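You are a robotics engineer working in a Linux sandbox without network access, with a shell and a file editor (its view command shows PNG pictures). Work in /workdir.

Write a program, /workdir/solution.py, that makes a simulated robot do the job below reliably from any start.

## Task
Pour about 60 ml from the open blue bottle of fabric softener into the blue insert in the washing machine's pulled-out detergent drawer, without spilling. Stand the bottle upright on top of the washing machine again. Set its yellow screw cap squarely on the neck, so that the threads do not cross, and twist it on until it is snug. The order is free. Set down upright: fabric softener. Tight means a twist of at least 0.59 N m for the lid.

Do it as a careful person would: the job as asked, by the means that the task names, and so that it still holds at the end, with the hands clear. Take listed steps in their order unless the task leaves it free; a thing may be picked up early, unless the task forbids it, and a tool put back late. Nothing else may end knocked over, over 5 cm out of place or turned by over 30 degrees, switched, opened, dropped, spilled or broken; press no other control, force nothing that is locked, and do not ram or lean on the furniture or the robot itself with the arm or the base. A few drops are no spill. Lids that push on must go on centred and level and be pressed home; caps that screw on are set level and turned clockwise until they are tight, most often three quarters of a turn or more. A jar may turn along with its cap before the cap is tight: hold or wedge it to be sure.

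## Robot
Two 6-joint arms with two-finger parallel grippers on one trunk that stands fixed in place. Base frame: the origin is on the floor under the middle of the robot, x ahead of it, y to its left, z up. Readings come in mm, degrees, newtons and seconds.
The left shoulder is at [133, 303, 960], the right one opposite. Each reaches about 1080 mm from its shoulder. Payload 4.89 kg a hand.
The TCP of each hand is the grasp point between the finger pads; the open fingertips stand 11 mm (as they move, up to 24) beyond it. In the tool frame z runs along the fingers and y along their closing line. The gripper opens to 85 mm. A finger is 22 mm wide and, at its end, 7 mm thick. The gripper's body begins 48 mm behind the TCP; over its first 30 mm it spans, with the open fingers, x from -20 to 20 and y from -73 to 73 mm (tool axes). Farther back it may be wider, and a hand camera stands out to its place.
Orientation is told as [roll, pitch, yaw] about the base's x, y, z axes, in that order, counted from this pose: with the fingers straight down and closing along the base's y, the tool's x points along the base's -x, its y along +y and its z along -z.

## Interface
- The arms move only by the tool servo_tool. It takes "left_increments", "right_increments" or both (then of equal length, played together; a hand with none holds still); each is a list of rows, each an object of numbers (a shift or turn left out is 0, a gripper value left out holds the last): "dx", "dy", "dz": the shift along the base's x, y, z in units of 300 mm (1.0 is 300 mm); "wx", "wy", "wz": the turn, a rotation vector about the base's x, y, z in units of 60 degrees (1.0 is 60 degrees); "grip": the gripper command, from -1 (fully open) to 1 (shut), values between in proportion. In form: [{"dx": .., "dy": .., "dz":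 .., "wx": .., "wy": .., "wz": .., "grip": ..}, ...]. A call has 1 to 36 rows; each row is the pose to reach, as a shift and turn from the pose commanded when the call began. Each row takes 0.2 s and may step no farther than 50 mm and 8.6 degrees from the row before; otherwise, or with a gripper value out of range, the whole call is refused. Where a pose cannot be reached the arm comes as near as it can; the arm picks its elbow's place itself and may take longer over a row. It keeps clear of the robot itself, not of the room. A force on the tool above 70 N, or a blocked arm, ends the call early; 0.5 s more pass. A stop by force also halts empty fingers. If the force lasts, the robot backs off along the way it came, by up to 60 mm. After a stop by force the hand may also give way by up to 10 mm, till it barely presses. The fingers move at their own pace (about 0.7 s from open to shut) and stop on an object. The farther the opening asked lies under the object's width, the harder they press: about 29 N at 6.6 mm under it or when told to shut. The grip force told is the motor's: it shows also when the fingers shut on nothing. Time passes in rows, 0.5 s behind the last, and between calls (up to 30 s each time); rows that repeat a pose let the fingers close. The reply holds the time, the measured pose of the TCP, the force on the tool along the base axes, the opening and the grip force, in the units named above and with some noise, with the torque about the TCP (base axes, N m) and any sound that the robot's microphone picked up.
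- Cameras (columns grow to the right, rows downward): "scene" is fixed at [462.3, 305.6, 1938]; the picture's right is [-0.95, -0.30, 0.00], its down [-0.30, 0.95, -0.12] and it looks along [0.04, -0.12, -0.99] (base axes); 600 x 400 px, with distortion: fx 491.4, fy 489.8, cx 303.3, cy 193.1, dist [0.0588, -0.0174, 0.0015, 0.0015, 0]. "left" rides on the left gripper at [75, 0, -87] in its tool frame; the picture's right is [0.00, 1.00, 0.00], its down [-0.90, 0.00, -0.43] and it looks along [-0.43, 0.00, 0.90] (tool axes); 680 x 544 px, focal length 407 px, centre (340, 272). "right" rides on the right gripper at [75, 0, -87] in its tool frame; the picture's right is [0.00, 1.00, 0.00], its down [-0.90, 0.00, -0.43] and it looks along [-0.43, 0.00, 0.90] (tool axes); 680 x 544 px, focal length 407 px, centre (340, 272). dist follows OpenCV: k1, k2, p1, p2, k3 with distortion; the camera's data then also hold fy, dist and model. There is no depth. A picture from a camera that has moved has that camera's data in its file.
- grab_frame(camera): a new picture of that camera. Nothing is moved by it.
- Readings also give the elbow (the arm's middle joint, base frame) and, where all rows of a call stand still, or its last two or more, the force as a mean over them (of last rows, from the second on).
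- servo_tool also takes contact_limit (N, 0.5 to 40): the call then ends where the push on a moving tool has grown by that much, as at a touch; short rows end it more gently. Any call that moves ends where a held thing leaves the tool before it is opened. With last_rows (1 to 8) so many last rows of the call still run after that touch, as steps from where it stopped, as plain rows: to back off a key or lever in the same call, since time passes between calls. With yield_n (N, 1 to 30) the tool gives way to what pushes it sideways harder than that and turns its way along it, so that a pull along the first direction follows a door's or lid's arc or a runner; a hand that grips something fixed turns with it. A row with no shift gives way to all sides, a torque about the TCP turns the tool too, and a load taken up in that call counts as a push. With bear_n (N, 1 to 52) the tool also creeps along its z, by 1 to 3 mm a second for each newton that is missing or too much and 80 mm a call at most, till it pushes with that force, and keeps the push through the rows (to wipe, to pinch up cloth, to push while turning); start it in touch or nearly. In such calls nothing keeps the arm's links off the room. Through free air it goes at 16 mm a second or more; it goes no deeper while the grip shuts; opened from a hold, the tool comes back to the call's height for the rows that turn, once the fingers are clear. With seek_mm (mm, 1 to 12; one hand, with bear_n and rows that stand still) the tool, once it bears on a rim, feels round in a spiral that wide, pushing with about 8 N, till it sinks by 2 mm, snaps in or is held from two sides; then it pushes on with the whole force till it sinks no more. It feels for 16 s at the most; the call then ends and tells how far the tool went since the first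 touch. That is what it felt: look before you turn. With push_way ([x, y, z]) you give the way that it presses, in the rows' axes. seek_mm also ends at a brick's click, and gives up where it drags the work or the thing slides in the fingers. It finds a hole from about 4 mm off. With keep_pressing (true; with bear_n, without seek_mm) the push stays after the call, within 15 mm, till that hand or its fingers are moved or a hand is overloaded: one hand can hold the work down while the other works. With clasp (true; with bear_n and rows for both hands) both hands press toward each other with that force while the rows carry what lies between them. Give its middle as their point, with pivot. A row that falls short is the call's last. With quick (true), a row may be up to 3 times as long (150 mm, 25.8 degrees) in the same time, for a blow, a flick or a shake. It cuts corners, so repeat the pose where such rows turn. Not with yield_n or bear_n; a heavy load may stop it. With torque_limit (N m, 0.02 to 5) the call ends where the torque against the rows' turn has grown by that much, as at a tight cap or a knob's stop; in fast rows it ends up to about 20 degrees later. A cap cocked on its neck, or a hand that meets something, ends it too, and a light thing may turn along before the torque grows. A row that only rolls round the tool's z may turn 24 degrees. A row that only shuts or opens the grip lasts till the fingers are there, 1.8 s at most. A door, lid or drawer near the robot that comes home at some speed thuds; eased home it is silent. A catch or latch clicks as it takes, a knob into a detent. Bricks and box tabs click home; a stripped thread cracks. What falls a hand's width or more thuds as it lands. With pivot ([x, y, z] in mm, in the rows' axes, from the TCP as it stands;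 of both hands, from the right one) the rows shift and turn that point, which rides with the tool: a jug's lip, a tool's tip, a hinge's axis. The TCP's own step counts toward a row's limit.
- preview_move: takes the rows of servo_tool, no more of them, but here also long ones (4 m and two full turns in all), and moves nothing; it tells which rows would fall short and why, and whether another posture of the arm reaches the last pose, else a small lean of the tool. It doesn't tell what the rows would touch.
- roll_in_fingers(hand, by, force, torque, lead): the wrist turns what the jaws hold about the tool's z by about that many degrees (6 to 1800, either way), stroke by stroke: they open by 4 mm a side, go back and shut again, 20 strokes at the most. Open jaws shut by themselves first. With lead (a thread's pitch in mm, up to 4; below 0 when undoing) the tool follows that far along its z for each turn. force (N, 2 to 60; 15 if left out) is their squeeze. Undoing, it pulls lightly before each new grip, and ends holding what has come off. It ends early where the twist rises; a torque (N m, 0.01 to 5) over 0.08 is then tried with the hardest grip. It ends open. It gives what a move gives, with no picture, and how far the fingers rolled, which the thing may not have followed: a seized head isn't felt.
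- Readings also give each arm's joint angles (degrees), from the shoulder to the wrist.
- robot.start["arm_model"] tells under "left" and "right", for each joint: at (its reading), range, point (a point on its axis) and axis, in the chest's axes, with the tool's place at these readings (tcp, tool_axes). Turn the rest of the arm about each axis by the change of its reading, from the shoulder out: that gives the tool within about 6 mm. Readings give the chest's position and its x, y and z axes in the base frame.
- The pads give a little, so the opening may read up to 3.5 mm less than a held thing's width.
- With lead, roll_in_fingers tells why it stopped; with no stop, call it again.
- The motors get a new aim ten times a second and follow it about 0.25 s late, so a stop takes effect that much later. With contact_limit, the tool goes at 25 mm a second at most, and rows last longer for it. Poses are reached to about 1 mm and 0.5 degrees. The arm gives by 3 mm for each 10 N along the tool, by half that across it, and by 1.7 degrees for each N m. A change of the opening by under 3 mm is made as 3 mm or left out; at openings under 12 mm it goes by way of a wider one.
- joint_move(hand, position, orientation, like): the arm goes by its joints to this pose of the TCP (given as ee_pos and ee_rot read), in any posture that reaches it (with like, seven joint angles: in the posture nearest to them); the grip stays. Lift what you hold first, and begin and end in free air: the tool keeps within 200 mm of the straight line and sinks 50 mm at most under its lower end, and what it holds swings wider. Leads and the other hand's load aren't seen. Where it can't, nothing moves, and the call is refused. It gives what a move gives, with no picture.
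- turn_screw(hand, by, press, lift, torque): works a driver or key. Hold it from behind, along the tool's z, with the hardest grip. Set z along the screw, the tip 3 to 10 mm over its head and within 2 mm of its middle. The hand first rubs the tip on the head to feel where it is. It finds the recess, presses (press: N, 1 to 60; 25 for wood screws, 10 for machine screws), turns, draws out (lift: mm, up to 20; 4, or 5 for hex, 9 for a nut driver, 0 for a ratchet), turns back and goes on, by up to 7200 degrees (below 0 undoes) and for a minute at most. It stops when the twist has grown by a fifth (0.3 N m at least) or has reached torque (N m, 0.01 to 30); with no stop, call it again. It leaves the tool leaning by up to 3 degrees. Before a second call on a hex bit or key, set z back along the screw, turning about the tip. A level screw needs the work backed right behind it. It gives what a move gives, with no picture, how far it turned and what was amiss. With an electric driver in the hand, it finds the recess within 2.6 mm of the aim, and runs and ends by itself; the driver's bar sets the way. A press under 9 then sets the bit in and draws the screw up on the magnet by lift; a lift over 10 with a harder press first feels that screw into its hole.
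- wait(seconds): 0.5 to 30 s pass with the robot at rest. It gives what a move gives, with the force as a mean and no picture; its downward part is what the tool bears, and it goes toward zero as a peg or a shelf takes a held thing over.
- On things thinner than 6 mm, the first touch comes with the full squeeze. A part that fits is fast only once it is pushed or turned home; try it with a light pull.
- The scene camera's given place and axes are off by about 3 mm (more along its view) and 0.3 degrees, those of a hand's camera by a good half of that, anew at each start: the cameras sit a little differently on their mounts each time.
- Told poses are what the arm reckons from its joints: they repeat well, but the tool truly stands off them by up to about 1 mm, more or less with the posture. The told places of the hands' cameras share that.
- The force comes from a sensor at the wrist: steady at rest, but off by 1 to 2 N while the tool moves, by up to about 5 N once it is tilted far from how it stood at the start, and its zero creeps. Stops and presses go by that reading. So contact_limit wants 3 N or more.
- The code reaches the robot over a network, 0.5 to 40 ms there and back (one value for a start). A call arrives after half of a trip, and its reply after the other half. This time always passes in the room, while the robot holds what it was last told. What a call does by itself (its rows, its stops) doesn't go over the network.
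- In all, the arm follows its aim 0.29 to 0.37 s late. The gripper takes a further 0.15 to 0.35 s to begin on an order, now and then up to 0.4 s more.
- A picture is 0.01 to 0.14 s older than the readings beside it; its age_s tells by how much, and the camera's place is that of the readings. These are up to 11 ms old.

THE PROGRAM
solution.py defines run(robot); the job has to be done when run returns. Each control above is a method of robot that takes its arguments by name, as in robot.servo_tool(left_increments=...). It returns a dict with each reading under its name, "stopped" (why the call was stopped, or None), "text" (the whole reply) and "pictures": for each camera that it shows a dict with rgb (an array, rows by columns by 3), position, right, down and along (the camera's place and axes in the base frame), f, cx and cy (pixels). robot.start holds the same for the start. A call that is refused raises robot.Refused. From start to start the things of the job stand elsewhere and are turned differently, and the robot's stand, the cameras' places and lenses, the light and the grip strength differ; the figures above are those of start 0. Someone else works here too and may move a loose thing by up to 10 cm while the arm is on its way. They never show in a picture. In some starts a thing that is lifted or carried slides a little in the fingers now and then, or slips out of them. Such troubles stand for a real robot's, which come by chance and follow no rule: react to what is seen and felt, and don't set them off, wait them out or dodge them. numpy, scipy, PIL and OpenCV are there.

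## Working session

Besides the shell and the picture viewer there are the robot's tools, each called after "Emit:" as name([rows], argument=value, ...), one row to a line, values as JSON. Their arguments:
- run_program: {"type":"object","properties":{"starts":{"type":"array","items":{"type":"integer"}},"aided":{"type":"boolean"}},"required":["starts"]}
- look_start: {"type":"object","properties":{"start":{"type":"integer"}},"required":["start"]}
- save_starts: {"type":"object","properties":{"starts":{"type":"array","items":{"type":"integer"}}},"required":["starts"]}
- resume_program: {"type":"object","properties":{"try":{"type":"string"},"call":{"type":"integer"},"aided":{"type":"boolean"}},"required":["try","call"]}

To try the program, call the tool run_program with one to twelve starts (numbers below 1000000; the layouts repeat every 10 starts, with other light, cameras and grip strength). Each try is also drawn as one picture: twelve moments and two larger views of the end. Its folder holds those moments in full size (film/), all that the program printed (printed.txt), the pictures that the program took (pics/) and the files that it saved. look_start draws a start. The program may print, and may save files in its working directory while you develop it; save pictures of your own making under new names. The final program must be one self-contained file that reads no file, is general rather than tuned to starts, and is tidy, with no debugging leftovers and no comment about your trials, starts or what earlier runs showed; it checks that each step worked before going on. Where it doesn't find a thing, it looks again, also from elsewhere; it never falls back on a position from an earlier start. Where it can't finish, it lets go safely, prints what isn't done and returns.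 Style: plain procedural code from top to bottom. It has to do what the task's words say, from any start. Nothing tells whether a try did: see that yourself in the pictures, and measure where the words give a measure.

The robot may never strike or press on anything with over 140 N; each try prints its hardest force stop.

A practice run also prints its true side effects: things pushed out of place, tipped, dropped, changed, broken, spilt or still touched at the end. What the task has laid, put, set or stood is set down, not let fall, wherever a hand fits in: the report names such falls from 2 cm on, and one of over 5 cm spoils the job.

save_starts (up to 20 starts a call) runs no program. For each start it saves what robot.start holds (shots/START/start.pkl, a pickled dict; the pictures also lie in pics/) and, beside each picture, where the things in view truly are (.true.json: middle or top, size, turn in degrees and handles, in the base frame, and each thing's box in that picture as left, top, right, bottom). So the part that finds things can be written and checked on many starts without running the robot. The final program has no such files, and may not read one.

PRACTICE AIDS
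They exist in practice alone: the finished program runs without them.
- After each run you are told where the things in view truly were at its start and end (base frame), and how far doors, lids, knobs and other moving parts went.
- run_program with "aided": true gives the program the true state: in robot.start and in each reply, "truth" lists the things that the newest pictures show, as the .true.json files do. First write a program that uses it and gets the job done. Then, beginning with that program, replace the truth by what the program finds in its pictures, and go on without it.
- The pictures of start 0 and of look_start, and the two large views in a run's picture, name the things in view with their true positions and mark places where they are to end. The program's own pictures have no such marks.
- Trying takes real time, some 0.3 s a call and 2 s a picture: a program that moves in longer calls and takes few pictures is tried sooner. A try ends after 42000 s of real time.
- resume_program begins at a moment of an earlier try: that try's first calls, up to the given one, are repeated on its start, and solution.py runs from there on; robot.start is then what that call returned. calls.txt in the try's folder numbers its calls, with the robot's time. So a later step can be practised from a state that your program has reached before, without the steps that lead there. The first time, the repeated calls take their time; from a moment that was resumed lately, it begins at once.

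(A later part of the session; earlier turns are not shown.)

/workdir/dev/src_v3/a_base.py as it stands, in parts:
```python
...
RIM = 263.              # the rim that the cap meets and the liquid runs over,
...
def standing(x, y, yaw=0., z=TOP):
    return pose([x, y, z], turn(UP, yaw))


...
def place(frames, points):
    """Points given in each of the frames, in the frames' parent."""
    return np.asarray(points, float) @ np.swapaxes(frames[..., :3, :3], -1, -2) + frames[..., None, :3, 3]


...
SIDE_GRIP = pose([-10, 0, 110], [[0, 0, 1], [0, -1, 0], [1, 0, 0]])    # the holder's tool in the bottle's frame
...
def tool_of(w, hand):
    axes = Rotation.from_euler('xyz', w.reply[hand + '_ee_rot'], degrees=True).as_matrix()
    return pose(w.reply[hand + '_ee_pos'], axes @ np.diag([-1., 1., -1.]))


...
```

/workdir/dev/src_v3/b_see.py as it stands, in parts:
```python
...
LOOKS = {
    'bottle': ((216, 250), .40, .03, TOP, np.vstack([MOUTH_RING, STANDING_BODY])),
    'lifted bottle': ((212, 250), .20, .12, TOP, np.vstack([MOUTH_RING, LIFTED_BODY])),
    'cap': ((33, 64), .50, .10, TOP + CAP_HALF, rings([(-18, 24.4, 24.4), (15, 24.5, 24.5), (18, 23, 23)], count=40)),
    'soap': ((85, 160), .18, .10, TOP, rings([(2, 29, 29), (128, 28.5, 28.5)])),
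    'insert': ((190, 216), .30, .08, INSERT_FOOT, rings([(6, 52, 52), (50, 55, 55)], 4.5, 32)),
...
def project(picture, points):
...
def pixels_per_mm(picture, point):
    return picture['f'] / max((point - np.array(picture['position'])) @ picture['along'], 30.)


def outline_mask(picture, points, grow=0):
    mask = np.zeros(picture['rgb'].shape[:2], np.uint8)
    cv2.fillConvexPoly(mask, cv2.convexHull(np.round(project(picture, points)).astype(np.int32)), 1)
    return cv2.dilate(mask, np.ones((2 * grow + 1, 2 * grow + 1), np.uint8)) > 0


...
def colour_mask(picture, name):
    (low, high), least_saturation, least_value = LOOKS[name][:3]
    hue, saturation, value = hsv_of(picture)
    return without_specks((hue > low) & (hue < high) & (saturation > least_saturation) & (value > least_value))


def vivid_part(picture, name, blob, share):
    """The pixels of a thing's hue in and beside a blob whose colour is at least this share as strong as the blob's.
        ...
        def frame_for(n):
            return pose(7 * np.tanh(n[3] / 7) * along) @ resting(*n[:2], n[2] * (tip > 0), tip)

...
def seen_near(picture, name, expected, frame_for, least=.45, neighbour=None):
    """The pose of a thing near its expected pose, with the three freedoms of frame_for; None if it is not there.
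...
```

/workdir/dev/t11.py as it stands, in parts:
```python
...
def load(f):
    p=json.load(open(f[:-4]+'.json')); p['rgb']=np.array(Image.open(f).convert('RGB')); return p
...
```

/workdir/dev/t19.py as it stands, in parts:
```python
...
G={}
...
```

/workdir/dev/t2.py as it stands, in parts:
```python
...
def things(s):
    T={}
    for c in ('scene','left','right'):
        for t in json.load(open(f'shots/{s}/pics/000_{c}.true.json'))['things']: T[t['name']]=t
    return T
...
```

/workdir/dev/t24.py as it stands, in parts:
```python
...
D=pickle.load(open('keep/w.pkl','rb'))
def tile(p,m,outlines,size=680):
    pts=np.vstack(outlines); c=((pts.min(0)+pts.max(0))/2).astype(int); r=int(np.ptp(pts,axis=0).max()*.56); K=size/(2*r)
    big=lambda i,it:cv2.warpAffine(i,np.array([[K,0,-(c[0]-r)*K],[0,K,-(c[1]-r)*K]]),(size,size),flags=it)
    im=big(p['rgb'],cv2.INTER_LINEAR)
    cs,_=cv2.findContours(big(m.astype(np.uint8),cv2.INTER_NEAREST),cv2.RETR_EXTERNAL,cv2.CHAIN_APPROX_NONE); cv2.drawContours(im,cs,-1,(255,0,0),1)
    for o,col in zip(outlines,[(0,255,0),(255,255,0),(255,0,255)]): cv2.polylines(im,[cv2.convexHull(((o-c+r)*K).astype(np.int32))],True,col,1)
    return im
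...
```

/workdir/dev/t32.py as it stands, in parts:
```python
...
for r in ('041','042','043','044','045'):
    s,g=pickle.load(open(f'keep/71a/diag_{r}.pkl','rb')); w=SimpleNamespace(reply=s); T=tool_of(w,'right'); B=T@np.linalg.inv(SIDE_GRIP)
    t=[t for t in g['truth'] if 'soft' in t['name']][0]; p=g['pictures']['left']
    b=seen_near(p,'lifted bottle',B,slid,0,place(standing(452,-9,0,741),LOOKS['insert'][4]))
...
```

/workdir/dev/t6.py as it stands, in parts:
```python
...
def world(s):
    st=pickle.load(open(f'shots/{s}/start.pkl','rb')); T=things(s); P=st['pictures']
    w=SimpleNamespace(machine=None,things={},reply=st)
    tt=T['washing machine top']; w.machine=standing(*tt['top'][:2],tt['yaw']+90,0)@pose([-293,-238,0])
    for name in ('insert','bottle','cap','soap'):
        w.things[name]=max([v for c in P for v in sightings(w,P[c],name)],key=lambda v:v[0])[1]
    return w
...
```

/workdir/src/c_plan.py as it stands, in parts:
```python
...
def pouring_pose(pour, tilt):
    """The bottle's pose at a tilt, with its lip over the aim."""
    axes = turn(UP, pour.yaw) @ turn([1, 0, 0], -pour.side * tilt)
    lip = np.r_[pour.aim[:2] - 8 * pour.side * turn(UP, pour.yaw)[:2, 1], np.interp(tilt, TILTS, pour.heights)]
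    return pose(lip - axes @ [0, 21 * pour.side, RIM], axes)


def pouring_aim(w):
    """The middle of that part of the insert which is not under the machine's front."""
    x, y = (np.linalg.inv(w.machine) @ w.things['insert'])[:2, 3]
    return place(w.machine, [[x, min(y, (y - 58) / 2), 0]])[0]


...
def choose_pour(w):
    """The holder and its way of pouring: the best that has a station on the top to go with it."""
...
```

```bash
cd /workdir; for s in 70 73 74; do mkdir -p keep/$s; cp -r runs/039_start$s/pics keep/$s/; ls keep/$s/pics | grep png | tr '\n' ' '; echo; done; mkdir -p keep/72/pics keep/71/pics; cp runs/040_start72/pics/{0,10,11}* keep/72/pics/; cp keep/71b/* keep/71/pics/; cat dev/t24.py; for s in 52 53 54 56 57 59 63 66; do echo $s: $(ls keep/$s/pics | grep png | sed 's/.png//' | tr '\n' ' '); done
```

```text
000_left.png 000_right.png 000_scene.png 003_left.png 006_left.png 019_left.png 025_left.png 027_left.png 056_left.png 057_left.png 059_left.png 082_left.png 083_left.png 093_left.png 111_left.png 112_left.png 117_left.png 156_left.png 158_left.png 163_left.png 165_left.png 170_left.png 172_left.png 188_left.png 
000_left.png 000_right.png 000_scene.png 003_left.png 006_left.png 018_left.png 023_left.png 026_left.png 052_left.png 053_left.png 055_left.png 078_left.png 079_left.png 086_left.png 104_left.png 105_left.png 110_left.png 127_left.png 128_left.png 133_left.png 172_left.png 174_left.png 179_left.png 181_left.png 186_left.png 203_left.png 
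000_left.png 000_right.png 000_scene.png 003_left.png 006_left.png 018_left.png 023_left.png 026_left.png 053_left.png 054_left.png 056_left.png 079_left.png 080_left.png 092_left.png 109_left.png 110_left.png 115_left.png 155_left.png 157_left.png 161_left.png 164_left.png 168_left.png 184_left.png 
import sys; sys.path.insert(0,'dev')
from t19 import *
import pickle,os
np.set_printoptions(precision=1,suppress=True,linewidth=200)
CASES=[(53,69.9,'068','166'),(54,70.5,'074','178'),(56,69.4,'065','146'),(59,68.8,'073','125')]
def slid(n): return pose(SIDE_GRIP[:3, 3] + [n[0], 0, n[1]], turn([0, 1, 0], n[2])) @ pose(-SIDE_GRIP[:3, 3])
if not os.path.exists('keep/w.pkl'):
    D={}
    for s,t,a,b in CASES:
        w=world(f'035_start{s}'); w.pour=choose_pour(w); w.robot=w.reply=None; D[s]=w
    pickle.dump(D,open('keep/w.pkl','wb'))
D=pickle.load(open('keep/w.pkl','rb'))
def tile(p,m,outlines,size=680):
    pts=np.vstack(outlines); c=((pts.min(0)+pts.max(0))/2).astype(int); r=int(np.ptp(pts,axis=0).max()*.56); K=size/(2*r)
    big=lambda i,it:cv2.warpAffine(i,np.array([[K,0,-(c[0]-r)*K],[0,K,-(c[1]-r)*K]]),(size,size),flags=it)
    im=big(p['rgb'],cv2.INTER_LINEAR)
    cs,_=cv2.findContours(big(m.astype(np.uint8),cv2.INTER_NEAREST),cv2.RETR_EXTERNAL,cv2.CHAIN_APPROX_NONE); cv2.drawContours(im,cs,-1,(255,0,0),1)
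    for o,col in zip(outlines,[(0,255,0),(255,255,0),(255,0,255)]): cv2.polylines(im,[cv2.convexHull(((o-c+r)*K).astype(np.int32))],True,col,1)
    return im
if __name__=='__main__':
  tiles=[]
  for s,t,a,b in CASES:
    w=D[s]; exp=pouring_pose(w.pour,t); p=load(f'keep/{s}/pics/{a}_left.png'); shape=LOOKS['lifted bottle'][4]
    m=colour_mask(p,'bottle')&outline_mask(p,place(exp,shape),30)
    fr,sh=fit_outline(p,m,shape,lambda n:exp@slid(n),[np.zeros(3)]); ins=sightings(w,p,'insert'); print(s,sh,[(x[0],x[1][:2,3]) for x in ins])
    tiles.append(tile(p,m|colour_mask(p,'insert'),[project(p,place(fr,shape)),project(p,place(ins[0][1],LOOKS['insert'][4]))]))
  Image.fromarray(np.vstack([np.hstack(tiles[:2]),np.hstack(tiles[2:])])).save('/tmp/a.png')
52: 000_left 000_right 000_scene 003_left 008_left 010_left 039_left 040_left 042_left 065_left 066_left 076_left 095_left 096_left 106_left 124_left 125_left 134_left 151_left 152_left 161_left 178_left 179_left 184_left 200_left 201_left 206_left 222_left 246_left 249_left 262_scene 263_right 264_left 266_left 268_left 270_left 272_left 275_left 285_left 287_left 292_left 294_left 298_left 313_left
53: 000_left 000_right 000_scene 003_left 006_left 017_left 023_left 025_left 068_left 069_left 070_left 096_left 097_left 098_left 121_left 122_left 123_left 144_left 145_left 146_left 166_left 167_left 185_left
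54: 000_left 000_right 000_scene 003_left 006_left 021_left 026_left 029_left 074_left 075_left 076_left 102_left 103_left 104_left 129_left 131_left 132_left 155_left 156_left 157_left 178_left 179_left 204_left 206_left 211_left 213_left 217_left 220_left 237_left
56: 000_left 000_right 000_scene 003_left 006_left 017_left 023_left 025_left 065_left 066_left 067_left 094_left 095_left 096_left 121_left 122_left 123_left 146_left 147_left 171_left 174_left 178_left 180_left 185_left 201_left
57: 000_left 000_right 000_scene 003_right 006_right 018_right 023_right 026_right 053_right 054_right 056_right 079_right 080_right 092_right 109_right 110_right 115_right 132_right 133_right 138_right 155_right 178_right 180_right 185_right 187_right 192_right 209_right
59: 000_left 000_right 000_scene 003_left 006_left 018_left 024_left 026_left 073_left 074_left 075_left 102_left 103_left 104_left 125_left 126_left 151_left 153_left 158_left 160_left 164_left 167_left 186_left
63: 000_left 000_right 000_scene 003_left 006_left 017_left 023_left 025_left 051_left 052_left 054_left 077_left 078_left 085_left 103_left 104_left 109_left 126_left 127_left 132_left 149_left 171_left 173_left 178_left 180_left 185_left 187_left 202_left
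66: 000_left 000_right 000_scene 003_left 006_left 017_left 023_left 025_left 048_left 049_left 051_left 074_left 075_left 085_left 102_left 103_left 108_left 125_left 126_left 131_left 148_left 175_left 177_left 181_left 184_left 188_left 202_left
```

```bash
cd /workdir; cat > dev/t33.py <<'E'
import sys; sys.path.insert(0,'dev')
from t25 import *
import copy,glob
for s,r in ((70,'039'),(73,'039'),(74,'039'),(71,'040'),(72,'040')):
    if s not in D:
        w=world(f'{r}_start{s}'); w.pour=choose_pour(w); w.robot=w.reply=None; D[s]=w; pickle.dump(D,open('keep/w.pkl','wb'))
PAIRS={52:(66.7,[(42,66),(76,96),(106,125),(161,179),(206,222)]),53:(70,[(70,96)]and[(68,70),(96,98),(144,146)]),54:(70.4,[(74,76),(155,157)]),56:(69.3,[(65,67),(121,123)]),57:(67.5,[(56,80),(92,110),(115,133),(138,155)]),59:(68.8,[(73,75),(102,104)]),63:(67.8,[(54,78),(85,104),(109,127),(132,149)]),66:(67.7,[(51,75),(85,103),(108,126),(131,148)]),70:(68,[(59,83),(93,112)]),73:(68,[(55,79),(86,105),(110,128)]),74:(68,[(56,80),(92,110)]),71:(68.3,[(39,63),(74,94),(101,120),(125,143),(148,165)]),72:(67.4,[(42,66),(77,96),(102,119)])}
def pic(s,n): return load(glob.glob(f'keep/{s}/pics/{n:03d}_*.png')[0])
P={(s,n):pic(s,n) for s in PAIRS for pr in PAIRS[s][1] for n in pr}
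for s in (53,54,56,59):
    PAIRS[s]=(PAIRS[s][0],[(a,a) for a,b in PAIRS[s][1]])
W={}
for s,(t,prs) in PAIRS.items():
    w=W[s]=copy.deepcopy(D[s]); exp=pouring_pose(w.pour,t)
    w.things['insert']=seen_near(P[s,prs[0][0]],'insert',w.things['insert'],lambda n:standing(*n,0),0,place(exp,LOOKS['lifted bottle'][4])); w.pour.aim=pouring_aim(w)
def evaluate(fn,show=False):
    sh=[];rep=[];tiles=[]
    for s,(t,prs) in PAIRS.items():
        w=W[s]; exp=pouring_pose(w.pour,t); line=''
        for pr in prs:
            o=[]
            for n in pr:
                b=fn(P[s,n],'lifted bottle',exp,slid,0,place(w.things['insert'],LOOKS['insert'][4])); sh.append(S['s'])
                o.append((place(np.linalg.inv(exp)@b,[[0,0,80],[0,0,RIM]])-[[0,0,80],[0,0,RIM]]).flat[[0,3,2]])
            line+=' %.2f %.2f %s %s |'%(sh[-2],sh[-1],o[0],o[1]-o[0]); rep.append(o[1]-o[0])
        tiles.append(tile(P[s,n],S['m'],[project(P[s,n],place(b,LOOKS['lifted bottle'][4]))],400))
        if show: print(s,line.replace('  ',' '))
    e=[]
    for r in ('041','042','043','044','045'):
        s,g=pickle.load(open(f'keep/71a/diag_{r}.pkl','rb')); T=tool_of(SimpleNamespace(reply=s),'right'); B=T@np.linalg.inv(SIDE_GRIP)
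        t=[t for t in g['truth'] if 'soft' in t['name']][0]
        b=fn(g['pictures']['left'],'lifted bottle',B,slid,0,place(standing(452,-9,0,741),LOOKS['insert'][4])); sh.append(S['s'])
        e.append((place(np.linalg.inv(B)@b,[[0,0,131.5]])[0]-place(np.linalg.inv(B),[t['centre']])[0])[[0,2]])
    print('share mean %.2f min %.2f'%(np.mean(sh),np.min(sh)),'repeat p90',np.percentile(np.abs(rep),90,axis=0),'truth err',np.array(e).T.ravel())
    if show: Image.fromarray(np.vstack([np.hstack((tiles+tiles)[k:k+5]) for k in (0,5,10)])).save('/tmp/a.png')
def variant(k):
    def fn(picture, name, expected, frame_for, least=.45, neighbour=None):
        shape = LOOKS[name][4]; points = place(expected, shape)
        near = outline_mask(picture, points, int(25 * pixels_per_mm(picture, points.mean(0))))
        doubtful = near & outline_mask(picture, neighbour, 2)
        mask = colour_mask(picture, name) & near & ~doubtful
        mask = vivid_part(picture, name, mask, k) & ~doubtful&near
        return G['fit_outline'](picture, mask, shape, lambda n: expected @ frame_for(n), [np.zeros(3)], doubtful)[0]
    return fn
if __name__=='__main__':
    evaluate(seen_near)
    for k in (.15,.2,.3,.35): print(k,end=' '); evaluate(variant(k))
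    evaluate(variant(.25),True)
E
python dev/t33.py
```

```text
share mean 0.83 min 0.47 repeat p90 [0.6 0.8 1.3] truth err [ 4.   3.9  1.9  2.9  1.7 17.8 12.5 17.2 14.7  9.6]
0.15 share mean 0.81 min 0.31 repeat p90 [0.8 2.5 3.2] truth err [-1.7 -0.7  3.6 -1.8 -1.1  0.5  3.6 12.8  1.7 -0.7]
0.2 share mean 0.92 min 0.44 repeat p90 [0.7 0.8 1.1] truth err [-1.2 -0.9 -1.6 -1.7 -0.8  0.   3.5  4.1  1.2 -0.4]
0.3 share mean 0.97 min 0.81 repeat p90 [0.5 0.7 1.3] truth err [-1.3 -1.  -1.7 -1.8 -0.8 -0.3  4.7  5.7  1.7 -1. ]
0.35 share mean 0.97 min 0.84 repeat p90 [0.7 0.7 1.4] truth err [-1.3 -1.  -1.3 -1.5 -0.9 -0.5  4.9  5.7  2.4 -1.5]
52  1.00 1.00 [-0.6 0.5 2.1] [ 0.2 0.1 -0.7] | 1.00 1.00 [0.9 0.8 0.9] [-0.2 -0.3 -0.9] | 1.00 1.00 [1.1 0.4 6. ] [-0.3 -0.1 0.2] | 0.88 0.88 [ 0.6 1.2 -1.7] [-0.6 -0.5 -0.1] | 0.84 0.81 [-1.4 -0.1 -2.2] [-0.2 -0.2 -0.5] |
53  1.00 1.00 [-1.6 -3.8 -4.3] [0. 0. 0.] | 1.00 1.00 [-1.7 0.2 -1.7] [0. 0. 0.] | 1.00 1.00 [-1.8 0.3 -1.6] [0. 0. 0.] |
54  0.97 0.97 [-5.2 -7.2 15.4] [0. 0. 0.] | 0.97 0.97 [2.3 0.2 7. ] [0. 0. 0.] |
56  0.97 0.97 [1. 0.2 9.5] [0. 0. 0.] | 0.94 0.94 [-4.1 0.  9.1] [0. 0. 0.] |
57  1.00 1.00 [5.2 6. 3.4] [-0. -0.4 -0.3] | 1.00 1.00 [5. 6.3 2.8] [0.5 0.1 0.1] | 1.00 1.00 [5.4 7.3 2.4] [-0.6 -1.2 0.9] | 1.00 1.00 [4.6 6.3 2.4] [-0.5 -0.2 0.4] |
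59  1.00 1.00 [3.5 2.2 4.4] [0. 0. 0.] | 1.00 1.00 [-0.7 -0.7 0.7] [0. 0. 0.] |
63  1.00 1.00 [-0.7 -0.5 1.1] [-0.5 -0.3 0.9] | 1.00 1.00 [-1.1 1.  2.3] [-0.2 -0.4 -1.2] | 1.00 1.00 [-1.3 -1.6 2.9] [ 0.3 0.5 -0.2] | 1.00 1.00 [-0.2 2.  1. ] [-0.3 -0.4 0.4] |
66  1.00 1.00 [-0.9 -3.6 6.4] [ 0.5 0.7 -0.5] | 1.00 1.00 [ 0.9 -1.2 6.2] [-0.1 -0. -0.5] | 1.00 1.00 [0.2 2.7 8.1] [-0.4 -0.3 1.1] | 1.00 1.00 [-2.6 -5.5 8.8] [ 0.5 0. -0.4] |
70  1.00 1.00 [ 0.2 -0.8 -2.1] [-0. -0.1 -0.5] | 1.00 1.00 [ 0.5 -0.3 -0.6] [-0.7 -0.6 -0.4] |
73  0.81 0.84 [ 1.3 2.3 -2.2] [-0.4 -0.7 -0.3] | 0.78 0.75 [ 0.4 0.9 -2.8] [ 0.5 -0.4 0.6] | 0.91 0.81 [ 2.4 2.3 -3.4] [-0.7 -1.2 1.4] |
74  0.69 0.69 [-0.5 2.5 -0.6] [-0.1 0. -0. ] | 0.94 0.81 [-0.1 -0.5 -1.2] [0.2 0.8 0.3] |
71  1.00 1.00 [ 8.1 11.8 2.8] [ 0.3 -0.2 -0.6] | 1.00 1.00 [ 8.6 12.4 1.8] [ 0.4 -0.3 1. ] | 1.00 1.00 [1.5 1.1 0.3] [ 0.4 -0.1 -0.9] | 1.00 0.97 [ 0.8 0.8 -0.7] [-1.3 -2.1 11.8] | 0.94 0.94 [ -1.3 -11.8 -6.5] [-0.8 -0.4 -0.2] |
72  0.78 0.78 [-0.4 -0.3 -1.4] [0.5 0.3 0.1] | 0.84 0.81 [-0.3 -0.1 -1.4] [-0.1 -0.3 -0.9] | 0.81 0.84 [ 0.4 1.5 -1.6] [-0.3 -0.1 0.1] |
share mean 0.95 min 0.69 repeat p90 [0.6 0.7 1. ] truth err [-1.3 -0.9 -1.6 -1.7 -0.8 -0.4  4.1  4.8  1.5 -1. ]
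```

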